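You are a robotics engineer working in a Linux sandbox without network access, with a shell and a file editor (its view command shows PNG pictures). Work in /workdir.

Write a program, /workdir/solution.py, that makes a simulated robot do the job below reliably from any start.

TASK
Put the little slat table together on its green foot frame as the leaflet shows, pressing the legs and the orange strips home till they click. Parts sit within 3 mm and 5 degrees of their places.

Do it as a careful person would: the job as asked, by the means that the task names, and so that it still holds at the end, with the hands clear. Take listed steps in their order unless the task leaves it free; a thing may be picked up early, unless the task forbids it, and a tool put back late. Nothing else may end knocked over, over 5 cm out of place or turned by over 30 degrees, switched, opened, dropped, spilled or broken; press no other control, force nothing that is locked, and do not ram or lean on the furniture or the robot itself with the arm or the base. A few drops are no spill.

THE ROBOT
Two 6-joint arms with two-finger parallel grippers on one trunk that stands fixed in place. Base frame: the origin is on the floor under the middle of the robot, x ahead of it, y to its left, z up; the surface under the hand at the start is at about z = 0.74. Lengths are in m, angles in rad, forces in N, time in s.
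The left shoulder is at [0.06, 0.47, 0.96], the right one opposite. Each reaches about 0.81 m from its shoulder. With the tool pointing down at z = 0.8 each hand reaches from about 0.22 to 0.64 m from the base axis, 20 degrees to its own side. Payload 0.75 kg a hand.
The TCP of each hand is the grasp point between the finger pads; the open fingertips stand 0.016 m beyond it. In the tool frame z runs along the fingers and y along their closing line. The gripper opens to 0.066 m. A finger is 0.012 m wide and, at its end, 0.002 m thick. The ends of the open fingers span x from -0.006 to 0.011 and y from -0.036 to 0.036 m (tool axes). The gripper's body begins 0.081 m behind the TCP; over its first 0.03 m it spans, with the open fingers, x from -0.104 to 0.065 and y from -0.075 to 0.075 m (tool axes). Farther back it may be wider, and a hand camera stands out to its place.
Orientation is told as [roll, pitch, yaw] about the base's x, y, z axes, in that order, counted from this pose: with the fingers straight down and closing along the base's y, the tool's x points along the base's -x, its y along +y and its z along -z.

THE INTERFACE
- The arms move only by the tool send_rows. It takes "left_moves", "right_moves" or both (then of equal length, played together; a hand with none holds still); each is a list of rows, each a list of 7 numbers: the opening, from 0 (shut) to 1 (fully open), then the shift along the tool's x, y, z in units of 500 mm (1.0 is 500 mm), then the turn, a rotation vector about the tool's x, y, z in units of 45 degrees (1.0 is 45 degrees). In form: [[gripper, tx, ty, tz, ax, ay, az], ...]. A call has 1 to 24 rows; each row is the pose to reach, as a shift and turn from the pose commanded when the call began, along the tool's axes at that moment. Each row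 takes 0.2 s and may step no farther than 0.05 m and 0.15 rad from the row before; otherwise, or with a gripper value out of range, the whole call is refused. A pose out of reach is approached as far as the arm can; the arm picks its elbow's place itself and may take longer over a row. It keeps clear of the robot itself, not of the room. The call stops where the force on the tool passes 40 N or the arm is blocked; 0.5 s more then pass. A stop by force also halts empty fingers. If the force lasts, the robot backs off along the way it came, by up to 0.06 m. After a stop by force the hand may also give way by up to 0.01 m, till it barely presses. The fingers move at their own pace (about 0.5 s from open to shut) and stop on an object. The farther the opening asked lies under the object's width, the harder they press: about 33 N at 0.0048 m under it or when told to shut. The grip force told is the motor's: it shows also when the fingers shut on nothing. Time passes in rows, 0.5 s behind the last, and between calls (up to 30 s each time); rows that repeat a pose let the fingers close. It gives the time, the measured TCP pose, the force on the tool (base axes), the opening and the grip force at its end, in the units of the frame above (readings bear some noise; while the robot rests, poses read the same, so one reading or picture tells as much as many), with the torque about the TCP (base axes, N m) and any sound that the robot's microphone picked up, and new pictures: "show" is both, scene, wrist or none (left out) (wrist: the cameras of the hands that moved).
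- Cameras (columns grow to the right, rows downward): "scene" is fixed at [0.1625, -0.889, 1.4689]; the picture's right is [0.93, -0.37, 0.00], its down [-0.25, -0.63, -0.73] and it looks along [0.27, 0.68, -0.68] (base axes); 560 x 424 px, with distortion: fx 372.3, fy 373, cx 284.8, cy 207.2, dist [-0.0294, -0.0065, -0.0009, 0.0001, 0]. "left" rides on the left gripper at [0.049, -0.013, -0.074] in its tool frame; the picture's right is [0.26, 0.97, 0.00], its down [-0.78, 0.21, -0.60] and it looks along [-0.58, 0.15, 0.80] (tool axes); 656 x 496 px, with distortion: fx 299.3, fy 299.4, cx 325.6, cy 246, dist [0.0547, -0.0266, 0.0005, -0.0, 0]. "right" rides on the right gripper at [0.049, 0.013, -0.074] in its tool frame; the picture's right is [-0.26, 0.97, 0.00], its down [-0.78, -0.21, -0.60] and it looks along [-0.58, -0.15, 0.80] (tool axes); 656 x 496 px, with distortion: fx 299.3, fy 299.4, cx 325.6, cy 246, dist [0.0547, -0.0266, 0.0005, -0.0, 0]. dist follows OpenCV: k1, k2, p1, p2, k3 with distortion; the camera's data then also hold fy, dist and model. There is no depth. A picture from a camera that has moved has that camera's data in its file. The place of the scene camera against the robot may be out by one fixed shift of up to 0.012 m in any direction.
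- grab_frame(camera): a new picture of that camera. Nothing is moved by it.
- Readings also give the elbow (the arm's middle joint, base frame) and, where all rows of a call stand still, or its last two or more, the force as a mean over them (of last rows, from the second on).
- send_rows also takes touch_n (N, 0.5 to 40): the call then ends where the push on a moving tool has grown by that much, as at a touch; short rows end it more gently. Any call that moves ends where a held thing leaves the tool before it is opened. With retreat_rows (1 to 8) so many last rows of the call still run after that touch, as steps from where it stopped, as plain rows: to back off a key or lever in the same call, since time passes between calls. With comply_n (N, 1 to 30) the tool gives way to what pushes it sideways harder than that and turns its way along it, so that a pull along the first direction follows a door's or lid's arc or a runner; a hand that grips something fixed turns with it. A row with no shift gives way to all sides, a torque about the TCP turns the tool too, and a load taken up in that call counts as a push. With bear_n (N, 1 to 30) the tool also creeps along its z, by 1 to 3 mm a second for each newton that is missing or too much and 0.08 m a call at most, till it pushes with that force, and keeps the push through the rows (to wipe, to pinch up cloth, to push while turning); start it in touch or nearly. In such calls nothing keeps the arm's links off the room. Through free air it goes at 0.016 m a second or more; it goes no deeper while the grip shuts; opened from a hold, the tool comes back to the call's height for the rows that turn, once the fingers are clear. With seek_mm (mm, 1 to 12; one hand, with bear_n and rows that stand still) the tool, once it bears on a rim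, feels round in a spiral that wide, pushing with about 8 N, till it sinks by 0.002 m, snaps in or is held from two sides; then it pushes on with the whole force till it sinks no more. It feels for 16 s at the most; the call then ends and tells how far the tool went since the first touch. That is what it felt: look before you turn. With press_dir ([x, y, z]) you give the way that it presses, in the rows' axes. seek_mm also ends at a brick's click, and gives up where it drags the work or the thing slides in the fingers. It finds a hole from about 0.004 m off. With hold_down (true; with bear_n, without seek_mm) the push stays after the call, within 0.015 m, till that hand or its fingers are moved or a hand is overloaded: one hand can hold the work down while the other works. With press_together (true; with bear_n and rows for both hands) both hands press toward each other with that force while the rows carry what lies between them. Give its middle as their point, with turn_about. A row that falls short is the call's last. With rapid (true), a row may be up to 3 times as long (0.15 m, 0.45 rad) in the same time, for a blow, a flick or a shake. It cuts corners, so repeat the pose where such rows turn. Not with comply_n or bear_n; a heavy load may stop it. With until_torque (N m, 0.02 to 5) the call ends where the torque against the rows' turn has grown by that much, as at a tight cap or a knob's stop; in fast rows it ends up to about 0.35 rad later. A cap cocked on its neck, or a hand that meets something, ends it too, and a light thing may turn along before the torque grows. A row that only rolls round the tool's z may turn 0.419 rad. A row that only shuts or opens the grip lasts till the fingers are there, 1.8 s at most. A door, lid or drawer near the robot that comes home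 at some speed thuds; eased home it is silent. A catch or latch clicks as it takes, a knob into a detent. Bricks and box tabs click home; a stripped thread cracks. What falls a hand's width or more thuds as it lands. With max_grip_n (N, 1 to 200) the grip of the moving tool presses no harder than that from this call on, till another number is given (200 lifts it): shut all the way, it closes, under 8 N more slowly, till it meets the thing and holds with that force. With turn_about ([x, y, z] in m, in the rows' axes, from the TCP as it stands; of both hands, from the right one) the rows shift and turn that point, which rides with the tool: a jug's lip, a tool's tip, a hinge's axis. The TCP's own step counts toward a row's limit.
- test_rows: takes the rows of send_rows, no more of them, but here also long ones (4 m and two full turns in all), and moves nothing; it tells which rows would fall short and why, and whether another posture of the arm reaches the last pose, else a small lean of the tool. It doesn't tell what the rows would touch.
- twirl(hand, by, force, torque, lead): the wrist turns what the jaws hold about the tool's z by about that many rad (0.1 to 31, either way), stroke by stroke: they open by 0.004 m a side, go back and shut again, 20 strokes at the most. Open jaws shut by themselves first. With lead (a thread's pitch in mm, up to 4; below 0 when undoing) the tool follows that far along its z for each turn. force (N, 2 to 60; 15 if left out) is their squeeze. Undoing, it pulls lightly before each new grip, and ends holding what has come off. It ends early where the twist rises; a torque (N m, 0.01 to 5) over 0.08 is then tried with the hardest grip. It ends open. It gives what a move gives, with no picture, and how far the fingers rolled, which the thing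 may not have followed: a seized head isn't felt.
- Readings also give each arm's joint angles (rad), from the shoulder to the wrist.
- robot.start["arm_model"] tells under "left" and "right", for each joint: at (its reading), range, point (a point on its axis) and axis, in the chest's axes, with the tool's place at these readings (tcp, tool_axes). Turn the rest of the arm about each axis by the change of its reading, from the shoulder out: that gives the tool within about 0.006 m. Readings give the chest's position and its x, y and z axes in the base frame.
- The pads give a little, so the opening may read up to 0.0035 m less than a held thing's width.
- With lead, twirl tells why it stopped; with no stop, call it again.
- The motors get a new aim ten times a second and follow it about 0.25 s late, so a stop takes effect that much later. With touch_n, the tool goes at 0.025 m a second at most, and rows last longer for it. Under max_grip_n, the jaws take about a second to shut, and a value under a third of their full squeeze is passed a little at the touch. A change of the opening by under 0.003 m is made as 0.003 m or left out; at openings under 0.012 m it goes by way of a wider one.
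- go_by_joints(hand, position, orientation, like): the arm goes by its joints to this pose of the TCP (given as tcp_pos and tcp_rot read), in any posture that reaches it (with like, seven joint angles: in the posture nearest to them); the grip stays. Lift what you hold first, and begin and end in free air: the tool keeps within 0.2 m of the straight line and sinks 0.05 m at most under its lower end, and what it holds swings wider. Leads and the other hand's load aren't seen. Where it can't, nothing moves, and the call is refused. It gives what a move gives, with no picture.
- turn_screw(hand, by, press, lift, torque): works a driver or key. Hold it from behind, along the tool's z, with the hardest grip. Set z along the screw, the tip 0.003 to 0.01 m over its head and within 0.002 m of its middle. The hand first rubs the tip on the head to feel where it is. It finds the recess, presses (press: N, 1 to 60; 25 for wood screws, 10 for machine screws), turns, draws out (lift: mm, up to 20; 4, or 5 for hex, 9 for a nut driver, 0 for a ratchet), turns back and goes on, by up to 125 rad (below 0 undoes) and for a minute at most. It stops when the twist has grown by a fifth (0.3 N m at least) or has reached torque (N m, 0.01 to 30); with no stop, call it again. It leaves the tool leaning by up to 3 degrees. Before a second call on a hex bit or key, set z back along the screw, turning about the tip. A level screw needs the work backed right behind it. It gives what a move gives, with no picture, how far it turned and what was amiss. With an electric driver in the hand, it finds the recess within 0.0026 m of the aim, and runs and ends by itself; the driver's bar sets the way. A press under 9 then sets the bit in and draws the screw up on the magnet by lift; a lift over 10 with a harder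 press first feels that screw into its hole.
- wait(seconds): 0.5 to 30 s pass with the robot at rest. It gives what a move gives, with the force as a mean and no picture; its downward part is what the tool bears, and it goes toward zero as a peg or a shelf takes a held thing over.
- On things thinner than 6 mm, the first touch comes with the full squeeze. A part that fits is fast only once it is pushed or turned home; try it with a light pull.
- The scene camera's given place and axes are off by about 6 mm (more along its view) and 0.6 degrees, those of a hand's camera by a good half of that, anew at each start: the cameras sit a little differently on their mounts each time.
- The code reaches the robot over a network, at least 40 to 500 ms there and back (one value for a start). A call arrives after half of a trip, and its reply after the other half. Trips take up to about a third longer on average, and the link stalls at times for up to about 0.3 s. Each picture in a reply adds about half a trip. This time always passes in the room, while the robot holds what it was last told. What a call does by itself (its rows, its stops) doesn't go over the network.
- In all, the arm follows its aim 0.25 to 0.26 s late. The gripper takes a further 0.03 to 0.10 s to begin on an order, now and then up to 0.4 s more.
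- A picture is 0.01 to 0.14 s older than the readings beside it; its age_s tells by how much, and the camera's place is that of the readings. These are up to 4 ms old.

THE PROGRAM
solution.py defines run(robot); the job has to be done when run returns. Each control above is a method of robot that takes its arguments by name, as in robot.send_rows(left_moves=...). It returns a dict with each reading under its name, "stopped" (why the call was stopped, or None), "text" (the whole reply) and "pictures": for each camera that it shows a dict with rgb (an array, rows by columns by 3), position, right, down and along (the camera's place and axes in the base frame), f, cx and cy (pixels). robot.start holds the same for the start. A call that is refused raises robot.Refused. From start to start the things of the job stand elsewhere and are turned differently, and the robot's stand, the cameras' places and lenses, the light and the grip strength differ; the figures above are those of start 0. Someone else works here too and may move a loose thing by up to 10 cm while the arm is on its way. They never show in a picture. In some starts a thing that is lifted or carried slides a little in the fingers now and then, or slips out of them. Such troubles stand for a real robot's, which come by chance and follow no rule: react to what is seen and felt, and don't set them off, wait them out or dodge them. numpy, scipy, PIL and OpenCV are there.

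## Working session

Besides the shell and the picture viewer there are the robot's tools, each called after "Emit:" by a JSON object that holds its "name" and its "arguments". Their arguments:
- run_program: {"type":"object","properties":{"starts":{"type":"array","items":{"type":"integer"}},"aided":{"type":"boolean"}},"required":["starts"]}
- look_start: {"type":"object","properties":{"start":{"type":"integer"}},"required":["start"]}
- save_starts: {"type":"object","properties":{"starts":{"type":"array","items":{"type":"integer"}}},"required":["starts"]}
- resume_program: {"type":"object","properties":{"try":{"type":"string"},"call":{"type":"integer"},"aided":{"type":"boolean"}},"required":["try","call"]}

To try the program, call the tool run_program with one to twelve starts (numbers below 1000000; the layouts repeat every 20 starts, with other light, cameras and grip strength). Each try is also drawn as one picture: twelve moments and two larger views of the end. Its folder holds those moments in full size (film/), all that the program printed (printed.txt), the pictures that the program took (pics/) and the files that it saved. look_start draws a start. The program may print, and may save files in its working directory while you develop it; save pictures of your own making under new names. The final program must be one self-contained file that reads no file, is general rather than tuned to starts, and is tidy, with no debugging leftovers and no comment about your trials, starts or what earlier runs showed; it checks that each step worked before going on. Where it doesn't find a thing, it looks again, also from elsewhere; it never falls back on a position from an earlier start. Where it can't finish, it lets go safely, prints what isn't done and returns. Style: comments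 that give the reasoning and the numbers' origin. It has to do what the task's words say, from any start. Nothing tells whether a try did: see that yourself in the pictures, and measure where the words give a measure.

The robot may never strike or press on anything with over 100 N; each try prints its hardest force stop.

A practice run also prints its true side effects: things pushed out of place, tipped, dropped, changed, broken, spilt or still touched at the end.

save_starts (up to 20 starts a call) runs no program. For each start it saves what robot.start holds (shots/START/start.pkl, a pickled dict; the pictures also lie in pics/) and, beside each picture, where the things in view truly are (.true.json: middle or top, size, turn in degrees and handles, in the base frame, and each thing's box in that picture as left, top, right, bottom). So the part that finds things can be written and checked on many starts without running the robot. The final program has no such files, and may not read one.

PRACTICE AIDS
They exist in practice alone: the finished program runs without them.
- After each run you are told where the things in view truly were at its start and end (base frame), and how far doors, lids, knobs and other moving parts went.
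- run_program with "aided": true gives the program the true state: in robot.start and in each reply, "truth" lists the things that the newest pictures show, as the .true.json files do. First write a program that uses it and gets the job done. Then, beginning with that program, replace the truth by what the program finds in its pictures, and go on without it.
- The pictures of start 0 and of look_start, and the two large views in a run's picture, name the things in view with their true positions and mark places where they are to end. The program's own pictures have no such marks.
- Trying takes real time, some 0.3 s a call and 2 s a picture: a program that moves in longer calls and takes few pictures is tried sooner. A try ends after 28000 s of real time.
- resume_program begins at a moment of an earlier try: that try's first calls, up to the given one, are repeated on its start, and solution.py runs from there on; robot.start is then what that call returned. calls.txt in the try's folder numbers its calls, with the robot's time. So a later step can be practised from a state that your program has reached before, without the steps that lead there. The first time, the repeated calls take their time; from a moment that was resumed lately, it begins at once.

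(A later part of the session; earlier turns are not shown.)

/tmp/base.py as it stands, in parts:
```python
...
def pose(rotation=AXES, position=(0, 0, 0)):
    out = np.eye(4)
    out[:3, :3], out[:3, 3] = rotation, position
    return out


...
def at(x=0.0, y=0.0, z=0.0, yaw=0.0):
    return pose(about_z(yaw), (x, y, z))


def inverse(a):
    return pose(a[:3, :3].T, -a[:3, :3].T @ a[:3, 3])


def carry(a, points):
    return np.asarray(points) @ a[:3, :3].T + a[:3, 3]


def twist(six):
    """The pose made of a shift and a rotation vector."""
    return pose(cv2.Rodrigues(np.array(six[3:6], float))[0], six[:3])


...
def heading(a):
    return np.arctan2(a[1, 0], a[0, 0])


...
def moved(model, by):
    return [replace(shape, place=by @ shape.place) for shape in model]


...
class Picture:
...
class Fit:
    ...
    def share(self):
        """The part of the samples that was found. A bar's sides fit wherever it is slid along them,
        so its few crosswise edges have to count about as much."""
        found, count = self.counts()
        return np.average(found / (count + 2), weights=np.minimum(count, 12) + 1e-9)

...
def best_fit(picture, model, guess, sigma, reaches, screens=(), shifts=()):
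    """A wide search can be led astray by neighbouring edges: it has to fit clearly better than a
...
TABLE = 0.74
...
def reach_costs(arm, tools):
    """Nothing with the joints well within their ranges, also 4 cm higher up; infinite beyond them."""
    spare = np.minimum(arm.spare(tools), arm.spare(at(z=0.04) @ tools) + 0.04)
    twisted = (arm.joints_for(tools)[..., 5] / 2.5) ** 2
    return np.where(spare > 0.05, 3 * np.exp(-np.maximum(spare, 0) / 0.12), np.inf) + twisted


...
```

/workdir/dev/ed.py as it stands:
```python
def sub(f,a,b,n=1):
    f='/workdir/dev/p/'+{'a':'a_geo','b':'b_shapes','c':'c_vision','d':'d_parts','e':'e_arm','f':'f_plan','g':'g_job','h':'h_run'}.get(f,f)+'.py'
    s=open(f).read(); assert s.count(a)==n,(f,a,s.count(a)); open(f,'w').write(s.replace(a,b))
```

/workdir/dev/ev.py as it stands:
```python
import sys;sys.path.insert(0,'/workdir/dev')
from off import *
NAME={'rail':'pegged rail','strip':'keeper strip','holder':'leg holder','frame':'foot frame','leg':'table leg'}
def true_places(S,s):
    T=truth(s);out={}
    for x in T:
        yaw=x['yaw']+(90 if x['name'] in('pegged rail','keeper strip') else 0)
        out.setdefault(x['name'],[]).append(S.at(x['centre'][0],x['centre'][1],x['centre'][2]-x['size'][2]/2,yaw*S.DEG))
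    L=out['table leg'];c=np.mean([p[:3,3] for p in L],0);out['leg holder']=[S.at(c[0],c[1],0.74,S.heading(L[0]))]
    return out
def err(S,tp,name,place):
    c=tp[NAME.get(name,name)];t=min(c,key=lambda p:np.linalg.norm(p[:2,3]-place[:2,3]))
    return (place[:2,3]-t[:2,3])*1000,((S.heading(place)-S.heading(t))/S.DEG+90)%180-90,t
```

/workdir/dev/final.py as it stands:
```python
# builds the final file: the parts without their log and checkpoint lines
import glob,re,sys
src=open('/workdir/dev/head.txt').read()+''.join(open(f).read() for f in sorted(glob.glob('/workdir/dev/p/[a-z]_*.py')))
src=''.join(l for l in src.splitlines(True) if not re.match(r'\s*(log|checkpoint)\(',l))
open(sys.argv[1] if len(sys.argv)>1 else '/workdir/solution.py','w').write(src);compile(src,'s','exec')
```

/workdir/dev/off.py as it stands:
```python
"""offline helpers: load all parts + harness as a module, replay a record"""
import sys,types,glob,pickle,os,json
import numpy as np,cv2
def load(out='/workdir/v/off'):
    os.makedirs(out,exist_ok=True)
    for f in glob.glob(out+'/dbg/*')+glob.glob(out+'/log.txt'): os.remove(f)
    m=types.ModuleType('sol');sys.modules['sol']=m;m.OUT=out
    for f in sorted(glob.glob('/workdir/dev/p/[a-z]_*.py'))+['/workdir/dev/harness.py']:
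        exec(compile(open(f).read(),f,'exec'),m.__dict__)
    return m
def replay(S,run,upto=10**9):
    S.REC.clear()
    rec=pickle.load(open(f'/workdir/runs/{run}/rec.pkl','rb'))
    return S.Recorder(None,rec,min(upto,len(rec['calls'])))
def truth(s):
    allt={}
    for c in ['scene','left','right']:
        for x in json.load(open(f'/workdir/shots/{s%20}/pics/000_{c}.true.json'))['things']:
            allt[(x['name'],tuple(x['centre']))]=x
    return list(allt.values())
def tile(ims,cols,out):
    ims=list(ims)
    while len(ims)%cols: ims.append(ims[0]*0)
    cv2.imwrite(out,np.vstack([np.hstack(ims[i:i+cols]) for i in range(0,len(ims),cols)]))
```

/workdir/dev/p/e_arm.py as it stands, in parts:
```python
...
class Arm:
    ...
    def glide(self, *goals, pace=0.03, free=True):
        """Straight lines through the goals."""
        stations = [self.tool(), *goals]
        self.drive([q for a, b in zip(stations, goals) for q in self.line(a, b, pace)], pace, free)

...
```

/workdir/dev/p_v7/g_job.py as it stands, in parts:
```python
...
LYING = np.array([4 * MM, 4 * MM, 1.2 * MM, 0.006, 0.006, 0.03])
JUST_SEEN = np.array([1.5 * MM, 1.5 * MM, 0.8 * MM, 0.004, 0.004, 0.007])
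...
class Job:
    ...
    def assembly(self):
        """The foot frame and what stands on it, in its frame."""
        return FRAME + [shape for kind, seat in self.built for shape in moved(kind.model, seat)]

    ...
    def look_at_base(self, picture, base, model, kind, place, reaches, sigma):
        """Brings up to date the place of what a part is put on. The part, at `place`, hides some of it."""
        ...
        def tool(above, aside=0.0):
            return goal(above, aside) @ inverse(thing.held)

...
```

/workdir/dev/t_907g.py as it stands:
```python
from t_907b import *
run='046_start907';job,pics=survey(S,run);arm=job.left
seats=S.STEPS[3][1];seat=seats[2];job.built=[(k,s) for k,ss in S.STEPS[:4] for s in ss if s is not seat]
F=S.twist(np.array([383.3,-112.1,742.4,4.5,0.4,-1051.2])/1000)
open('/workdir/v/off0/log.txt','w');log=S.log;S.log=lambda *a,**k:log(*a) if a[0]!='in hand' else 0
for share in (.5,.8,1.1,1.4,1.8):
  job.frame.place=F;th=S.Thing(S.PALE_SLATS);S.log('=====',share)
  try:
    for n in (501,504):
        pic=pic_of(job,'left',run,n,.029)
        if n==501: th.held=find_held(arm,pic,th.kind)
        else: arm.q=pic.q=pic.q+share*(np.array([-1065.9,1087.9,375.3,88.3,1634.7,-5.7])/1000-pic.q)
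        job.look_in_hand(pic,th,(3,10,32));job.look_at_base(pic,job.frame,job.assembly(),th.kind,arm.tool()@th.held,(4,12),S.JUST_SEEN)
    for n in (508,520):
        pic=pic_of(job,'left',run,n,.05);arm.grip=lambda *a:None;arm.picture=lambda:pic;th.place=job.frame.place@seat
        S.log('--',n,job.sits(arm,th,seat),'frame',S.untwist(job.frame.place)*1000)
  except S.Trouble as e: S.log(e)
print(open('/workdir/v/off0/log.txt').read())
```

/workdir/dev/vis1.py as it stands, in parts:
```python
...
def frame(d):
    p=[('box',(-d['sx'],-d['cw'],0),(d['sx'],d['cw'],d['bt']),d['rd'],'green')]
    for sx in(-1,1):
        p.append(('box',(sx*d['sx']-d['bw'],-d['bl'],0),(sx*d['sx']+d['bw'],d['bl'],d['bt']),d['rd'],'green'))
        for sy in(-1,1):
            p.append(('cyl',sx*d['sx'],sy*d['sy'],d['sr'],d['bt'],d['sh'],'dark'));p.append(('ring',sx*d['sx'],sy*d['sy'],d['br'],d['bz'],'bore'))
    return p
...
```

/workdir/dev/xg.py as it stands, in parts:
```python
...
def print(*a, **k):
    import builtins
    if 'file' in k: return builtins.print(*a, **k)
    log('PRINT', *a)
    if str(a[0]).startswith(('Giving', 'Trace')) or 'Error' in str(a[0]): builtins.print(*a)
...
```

```bash
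cd /workdir/dev; cat > t_sits2.py <<'E'
import sys,re;sys.path.insert(0,'/workdir/dev')
from ev import *
S=load('/workdir/v/off'+sys.argv[1]);np.set_printoptions(precision=1,suppress=True,formatter=None)
mk=lambda m:[getattr(S,n)(**k) for n,k in m]
KIND={k.name:k for k in (S.RAILS,S.STRIPS,S.PALE_SLATS,S.DARK_SLATS)}
rng=np.random.default_rng(0);res={}
for run in sorted(d for p in ('020_*','022_*') for d in glob.glob('/workdir/runs/'+p))[int(sys.argv[1])::4]:
    R=pickle.load(open(run+'/rec.pkl','rb'))['calls'];prev=None
    for f in sorted(glob.glob(run+'/dbg/*.pkl')):
        d=pickle.load(open(f,'rb'))
        if d['what'][0]=='sits' and prev['what'][0]=='table':
            kind=KIND[d['what'][1]];p=list(R[d['call']][2]['pictures'].values())[0];pic=S.Picture(p)
            pic.covered=np.unpackbits(d['covered'])[:pic.covered.size].reshape(pic.covered.shape)
            model,guess,sigma,_,screens=prev['args'][0];model,screens=mk(model),mk(screens);C=d['camera']
            seat=S.inverse(prev['poses'][0])@d['args'][0][1]
            if abs(abs(seat[2,3])-.115)>.02: continue
            bad=S.inverse(C)@S.twist(np.r_[0,0,rng.choice([-1,1])*.007,0,0,0])@C@guess@S.twist(np.r_[rng.normal(size=2)*.002,0,rng.normal(size=2)*.01,0])
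            level=lambda g:S.inverse(C)@S.at(*(C@g)[:2,3],S.TABLE,S.heading(C@g))
            for name,g,sg,reaches in (('old',guess,1.5*S.JUST_SEEN,(4,12)),('level',level(guess),S.LYING,(4,12,24)),('old bad',bad,1.5*S.JUST_SEEN,(4,12)),('level bad',level(bad),S.LYING,(4,12,24))):
                b=S.best_fit(pic,model,g,sg,reaches,screens);place=b.pose@seat
                t=S.best_fit(pic,kind.model,place,S.LET_GO,(3,8,24),S.moved(model,S.inverse(seat)))
                off=np.abs(S.carry(S.inverse(place)@t.pose,kind.holes)-kind.holes).max(0)*1000
                res.setdefault((kind.name[-4:],name),[]).append([b.share()*100,*off])
        prev=d
pickle.dump(res,open(f'/tmp/sits{sys.argv[1]}.pkl','wb'))
E
(timeout 570 python t_sits2.py 0 & timeout 570 python t_sits2.py 1; wait); python - <<'E'
import pickle,numpy as np
np.set_printoptions(precision=1,suppress=True)
a,b=(pickle.load(open(f'/tmp/sits{i}.pkl','rb')) for i in (0,1))
for k in a:
    v=np.array(a[k]+b.get(k,[]));print(k,len(v),'share',np.percentile(v[:,0],[0,10,50]),*[f'{n} {np.percentile(v[:,i+1],[50,90,100])}' for i,n in enumerate('xyz')],'no:',(v[:,1:]>[3,3,8 if k[0]=='trip' else 3]).any(1).sum())
E
```

```text
('rail', 'old') 20 share [50.9 60.5 66.7] x [0.5 0.9 1.4] y [0.5 0.8 1. ] z [1.2 1.8 2.5] no: 0
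('rail', 'level') 20 share [46.  53.2 67.8] x [0.5 1.2 1.7] y [0.6 0.9 1. ] z [1.3 2.  2.4] no: 0
('rail', 'old bad') 20 share [41.5 43.2 58.3] x [1.6 3.1 4.6] y [1.3 2.6 4.5] z [ 6.3  8.8 10.2] no: 16
('rail', 'level bad') 20 share [46.4 50.4 67.4] x [0.5 1.3 1.8] y [0.6 1.  1.4] z [1.2 2.4 2.6] no: 0
('slat', 'old') 60 share [37.2 51.6 68.1] x [0.4 0.9 1.3] y [0.6 1.  1.6] z [0.5 1.3 2.1] no: 0
('slat', 'level') 60 share [40.3 52.9 67.9] x [0.4 0.9 1.3] y [0.6 1.1 1.4] z [0.5 1.1 1.6] no: 0
('slat', 'old bad') 60 share [29.9 47.6 65.6] x [0.4 1.  1.4] y [0.6 1.2 1.5] z [0.6 2.1 8.8] no: 5
('slat', 'level bad') 60 share [38.9 49.  67.3] x [0.3 0.9 1.3] y [0.6 1.2 1.7] z [0.5 1.3 1.6] no: 0
('trip', 'old') 20 share [53.5 59.2 67.6] x [0.3 0.7 1.1] y [0.6 0.9 1.2] z [1.7 3.  3.4] no: 0
('trip', 'level') 20 share [50.2 60.9 68.5] x [0.3 0.8 1.1] y [0.6 0.9 1.2] z [1.7 3.1 3.7] no: 0
('trip', 'old bad') 20 share [29.5 31.6 60.7] x [0.4 1.6 4.3] y [0.7 2.  2.4] z [2.9 7.5 7.8] no: 2
('trip', 'level bad') 20 share [54.4 60.5 67.2] x [0.4 1.1 1.7] y [0.6 0.9 1. ] z [1.9 3.  3.6] no: 0
```

```bash
cd /workdir/dev; cat > /tmp/e.py <<'E'
import sys;sys.path.insert(0,'/workdir/dev')
from ed import sub
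sub('g','''        self.look_at_base(picture, self.frame, self.assembly(), thing.kind, thing.place, (4, 12), JUST_SEEN * 1.5)
''','''        # The frame is fitted afresh, so that a bad fit from before cannot spoil the verdict.
        self.frame.place = on_table(self.frame.place)
        self.look_at_base(picture, self.frame, self.assembly(), thing.kind, thing.place, (4, 12, 24), LYING)
''')
sub('g','''        base.place = at(*base.place[:2, 3], TABLE, heading(base.place))
''','''        base.place = on_table(base.place)
''')
sub('g','''def shows_underside(''','''def on_table(place):
    return at(*place[:2, 3], TABLE, heading(place))


def shows_underside(''')
sub('g','''        looking_from = arm.tool()
''','')
sub('g','''        arm.glide(looking_from)
''','''        # The second look is taken where the arm is most at ease; nearly stretched, it keeps on creeping.
        views = self.frame.place @ seat @ at(z=0.035) @ [hold for hold, cost in thing.kind.holds if cost < 0.5]
        arm.glide(views[reach_costs(arm, views).argmin()])
''')
E
python /tmp/e.py; python t_907g.py | grep -c True; sed -n '/def bring_home/,/def mount/p' p/g_job.py; cat xg.py; cat xa.py
```

```text
4
    def bring_home(self, arm, thing, seat):
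        """Lets go of an engaged part and sees to it that it is right down."""
        if thing.kind is LEGS:
            with suppress(Trouble):  # however the push ends, the leg stands in its socket
                self.drive_leg_home(arm, thing, seat)
            self.release(arm, thing, 0.07)
            return arm.snapped
        self.release(arm, thing, 0.035)
        thing.place = self.frame.place @ seat
        height = thing.kind.height
        if thing.kind is STRIPS:
            if not self.sits(arm, thing, seat, 8 * MM):
                return False
            for x in (0, -0.034, 0.034):
                if not arm.snapped:
                    self.press_on(arm, carry(self.frame.place @ seat, (x, 0, height)), (5, 10, 14, 18, 22, 26, 30))
            return arm.snapped
        if self.sits(arm, thing, seat):
            return True
        # A part that sticks askew on its pegs is helped down at its higher end.
        points = carry(thing.place, [(x, 0, height) for x in (-0.034, 0.034)])
        self.press_on(arm, points[points[:, 2].argmax()], (3, 6))
        # The second look is taken where the arm is most at ease; nearly stretched, it keeps on creeping.
        views = self.frame.place @ seat @ at(z=0.035) @ [hold for hold, cost in thing.kind.holds if cost < 0.5]
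        arm.glide(views[reach_costs(arm, views).argmin()])
        return self.sits(arm, thing, seat)

    def mount(self, kind, seat):
import random
RNG = random.Random()
def print(*a, **k):
    import builtins
    if 'file' in k: return builtins.print(*a, **k)
    log('PRINT', *a)
    if str(a[0]).startswith(('Giving', 'Trace')) or 'Error' in str(a[0]): builtins.print(*a)
_take = Job.take
def take(self, arm, thing, hold, turn):
    _take(self, arm, thing, hold, turn)
    if thing.kind in (RAILS, STRIPS, PALE_SLATS, DARK_SLATS) and not getattr(thing, 'tried', False):
        thing.tried = True
        if RNG.random() < 0.6: arm.drop_row = RNG.randint(2, 7)
Job.take = take
_play = Arm.play
def play(self, aims):
    k = getattr(self, 'drop_row', 0)
    if not k or len(aims) < k + 4: return _play(self, aims)
    self.drop_row = 0; mode = RNG.random() < 0.5; log('=== DROP', k, mode)
    stop = _play(self, aims[:k])
    if stop: return stop
    def send(aims, **kw):
        sc = np.array([0.5] * 3 + [np.pi / 4] * 3)
        self.call('send_rows', **{f'{self.side}_moves': [[self.opening / OPENING, *map(float, untwist(inverse(self.aim) @ a) / sc)] for a in aims]}, show='none', **kw); self.aim = aims[-1]
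    if mode: send(aims[k:k + 1], max_grip_n=1)
    self.opening = self.width + 0.004
    if not self.reply['stopped']: send(aims[k + mode:k + 4], max_grip_n=200)
    self.aim, self.aim_known = forward(self.shoulder, self.q), False
    self.opening = 0; send([self.aim], max_grip_n=200)
    return 'the held thing left the tool (emulated)'
Arm.play = play
_run = run
def run(robot): dev_run(robot, _run)
_run = run
def run(robot): dev_run(robot, _run)
```

```bash
cd /workdir; grep -H "left the tool\|no longer in the hand" runs/0{19,20,22,23,30,33,34,35,46}_*/printed.txt runs/0{19,20,22}_*/log.txt 2>/dev/null | grep -v emulated | sed 's/runs.//; s/.printed.txt//; s/the commanded pose.*//; s/the held thing left the tool//' | cut -c1-130
```

```text
023_start408:Moving the foot frame: the right arm stopped: stopped in row 5 (right hand): ; 
023_start408:Moving the foot frame: the right arm stopped: stopped in row 4 (right hand): ; 
023_start412:Fitting a strip: the right arm stopped: stopped in row 5 (right hand): ; 
023_start414:Moving the strip: the right arm stopped: stopped in row 5 (right hand): ; 
030_start513:Fitting a rail: the right arm stopped: stopped in row 1 (right hand): ; 
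030_start517:Fitting a strip: the right arm stopped: stopped in row 1 (right hand): ; 
030_start522:Fitting a dark slat: the left arm stopped: stopped in row 4 (left hand): ; 
030_start522:Fitting a pale slat: the left arm stopped: stopped in row 5 (left hand): ; 
030_start522:Fitting a pale slat: the left arm stopped: stopped in row 4 (left hand): ; 
033_start603:Fitting a pale slat: the left arm stopped: stopped in row 1 (left hand): ; 
033_start603:Fitting a pale slat: the left arm stopped: stopped in row 4 (left hand): ; 
033_start603:Fitting a pale slat: the left arm stopped: stopped in row 1 (left hand): ; 
033_start610:Fitting a dark slat: the left arm stopped: stopped in row 4 (left hand): ; 
034_start701:Moving the rail: the right arm stopped: stopped in row 8 (right hand): ; 
034_start702:Fitting a pale slat: the left arm stopped: stopped in row 4 (left hand): ; 
034_start704:Moving the rail: the right arm stopped: stopped in row 1 (right hand): ; 
034_start711:Moving the foot frame: the left arm stopped: stopped in row 4 (left hand): ; 
034_start711:Fitting a pale slat: the left arm stopped: stopped in row 5 (left hand): ; 
034_start712:Fitting a rail: the right arm stopped: stopped in row 5 (right hand): ; 
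035_start809:Fitting a rail: the right arm stopped: stopped in row 17 (right hand): ; 
035_start810:Fitting a dark slat: the left arm stopped: stopped in row 5 (left hand): ; 
046_start915:Fitting a strip: the right arm stopped: stopped in row 7 (right hand): ; 
046_start919:Fitting a strip: the right arm stopped: stopped in row 1 (right hand): ; 
019_start118/log.txt:#369 STOPPED stopped in row 5 (left hand): ; 
019_start118/log.txt:#369 TROUBLE the left arm stopped: stopped in row 5 (left hand): ; 
019_start118/log.txt:#388 STOPPED stopped in row 4 (left hand): ; 
019_start118/log.txt:#388 TROUBLE the left arm stopped: stopped in row 4 (left hand): ; 
019_start200/log.txt:#453 STOPPED stopped in row 4 (left hand): ; 
019_start200/log.txt:#453 TROUBLE the left arm stopped: stopped in row 4 (left hand): ; 
020_start305/log.txt:#298 STOPPED stopped in row 4 (left hand): ; 
020_start305/log.txt:#298 TROUBLE the left arm stopped: stopped in row 4 (left hand): ; 
020_start309/log.txt:#361 STOPPED stopped in row 6 (left hand): ; 
020_start309/log.txt:#361 TROUBLE the left arm stopped: stopped in row 6 (left hand): ; 
020_start316/log.txt:#48 STOPPED stopped in row 1 (right hand): ; 
020_start316/log.txt:#48 TROUBLE the right arm stopped: stopped in row 1 (right hand): ; 
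020_start316/log.txt:#82 STOPPED stopped in row 10 (right hand): ; 
020_start316/log.txt:#82 TROUBLE the right arm stopped: stopped in row 10 (right hand): ; 
020_start316/log.txt:#97 STOPPED stopped in row 4 (right hand): ; 
020_start316/log.txt:#97 TROUBLE the right arm stopped: stopped in row 4 (right hand): ; 
022_start309/log.txt:#408 STOPPED stopped in row 1 (left hand): ; 
022_start309/log.txt:#408 TROUBLE the left arm stopped: stopped in row 1 (left hand): ; 
022_start317/log.txt:#198 STOPPED stopped in row 4 (right hand): ; 
022_start317/log.txt:#198 TROUBLE the right arm stopped: stopped in row 4 (right hand): ; 
022_start320/log.txt:#225 STOPPED stopped in row 4 (right hand): ; 
022_start320/log.txt:#225 TROUBLE the right arm stopped: stopped in row 4 (right hand): ; 
022_start320/log.txt:#279 STOPPED stopped in row 1 (right hand): ; 
022_start320/log.txt:#279 TROUBLE the right arm stopped: stopped in row 1 (right hand): ; 
```

```bash
cd /workdir; python dev/final.py; awk 'length>120' solution.py; grep -n "log(\|checkpoint\|traceback" solution.py; python -m pyflakes solution.py 2>/dev/null; cp solution.py dev/final_v8.py; cp -r dev/p dev/p_v8; diff dev/final_v7.py solution.py | head -120
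```

```text
278:    return np.log(c.mean(-1) + 10)
287:    return ramp((c[..., 1] - c[..., 2]) / (c[..., 1] + 8) + 0.25 * np.log((c[..., 0] + 1) / 150), 0.16, 0.22)
301:    "orange": lambda c: ramp(saturation(c), 0.15, 0.45) * ramp(redness(c), 0.05, 0.28) + 1.5 * np.log(c[..., 0] + 10),
146c146,149
<                     yield points - 0.3 * self.rounding * out, AXES[along], out * [1, 1, -1], "crease", 3 * MM
---
>                     # A strip's counts only where the side below it looks 3 px (0.01 rad) wide or more.
>                     wide = self.size[2] * abs(eye[i] - ends[side, i]) > 0.01 * ((points - eye) ** 2).sum(1)
>                     points = points[wide | (self.cue != "orange")] - 0.3 * self.rounding * out
>                     yield points, AXES[along], out * [1, 1, -1], self.cue + " crease", 3 * MM
246c249
<                          [cue] * len(points), [size] * len(points))
---
>                          np.full(len(points), cue), np.full(len(points), size))
286a290,294
> def orange(c):
>     """Dark wood stays under 0.29, and orange over 0.3 unless its red is close to burning out."""
>     return ramp(redness(c), 0.27, 0.33)
> 
> 
368a377,384
>         # At a strip's end, three edges lie within 3 mm: its crease has orange on both sides (either
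>         # may be the lighter), its outline on the inner side, and the edge of a dark slat on neither.
>         sure = orange(profile)
>         likely = np.maximum(sure, warm(profile) * (profile[..., 0] > 0.85 * self.white[0]))
>         inner, outer = [1 / 3] * 6 + [0] * 5, [0] * 7 + [1 / 4] * 4
>         outlines = np.char.endswith(cues, "orange")
>         rightness[outlines] *= (np.minimum(slide(likely, inner), 1) * (1 - 0.8 * slide(sure, outer)))[outlines]
>         rightness[cues == "orange crease"] = slide(likely, outer)[cues == "orange crease"]
688c704
<         # The hand's camera in the tool frame, from the robot's data sheet till the fingers tell better.
---
>         # The hand's camera in the tool frame: as the robot states it, and as the fingers will show it to be.
691c707
<         self.eye = pose(Rotation.from_matrix(axes.T).as_matrix(), (0.0487, -0.0128 * s, -0.0738))
---
>         self.mount = self.eye = pose(Rotation.from_matrix(axes.T).as_matrix(), (0.0487, -0.0128 * s, -0.0738))
731,733c747,757
<         reply = self.robot.grab_frame(camera=self.side)
<         self.read({**self.reply, "heard": None, **reply})
<         picture = Picture(reply["pictures"][self.side])
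---
>         """A picture comes without readings. If its camera is not where the last ones put it (by three
>         times their noise), the hand has moved since, as when a part slips down its pegs late."""
>         for _ in range(3):
>             reply = self.robot.grab_frame(camera=self.side)
>             self.read({**self.reply, "heard": None, **reply})
>             data = reply["pictures"][self.side]
>             camera = pose(np.transpose([data["right"], data["down"], data["along"]]), data["position"])
>             if (np.abs(gap(forward(self.shoulder, self.q) @ self.mount, camera)) < [1.5 * MM] * 3 + [0.005] * 3).all():
>                 break
>             self.call("wait", seconds=0.5)
>         picture = Picture(data)
1270a1295,1298
> def on_table(place):
>     return at(*place[:2, 3], TABLE, heading(place))
> 
> 
1736c1764
<         base.place = at(*base.place[:2, 3], TABLE, heading(base.place))
---
>         base.place = on_table(base.place)
1794c1822,1824
<         self.look_at_base(picture, self.frame, self.assembly(), thing.kind, thing.place, (4, 12), JUST_SEEN * 1.5)
---
>         # The frame is fitted afresh, so that a bad fit from before cannot spoil the verdict.
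>         self.frame.place = on_table(self.frame.place)
>         self.look_at_base(picture, self.frame, self.assembly(), thing.kind, thing.place, (4, 12, 24), LYING)
1822d1851
<         looking_from = arm.tool()
1825c1854,1856
<         arm.glide(looking_from)
---
>         # The second look is taken where the arm is most at ease; nearly stretched, it keeps on creeping.
>         views = self.frame.place @ seat @ at(z=0.035) @ [hold for hold, cost in thing.kind.holds if cost < 0.5]
>         arm.glide(views[reach_costs(arm, views).argmin()])
```

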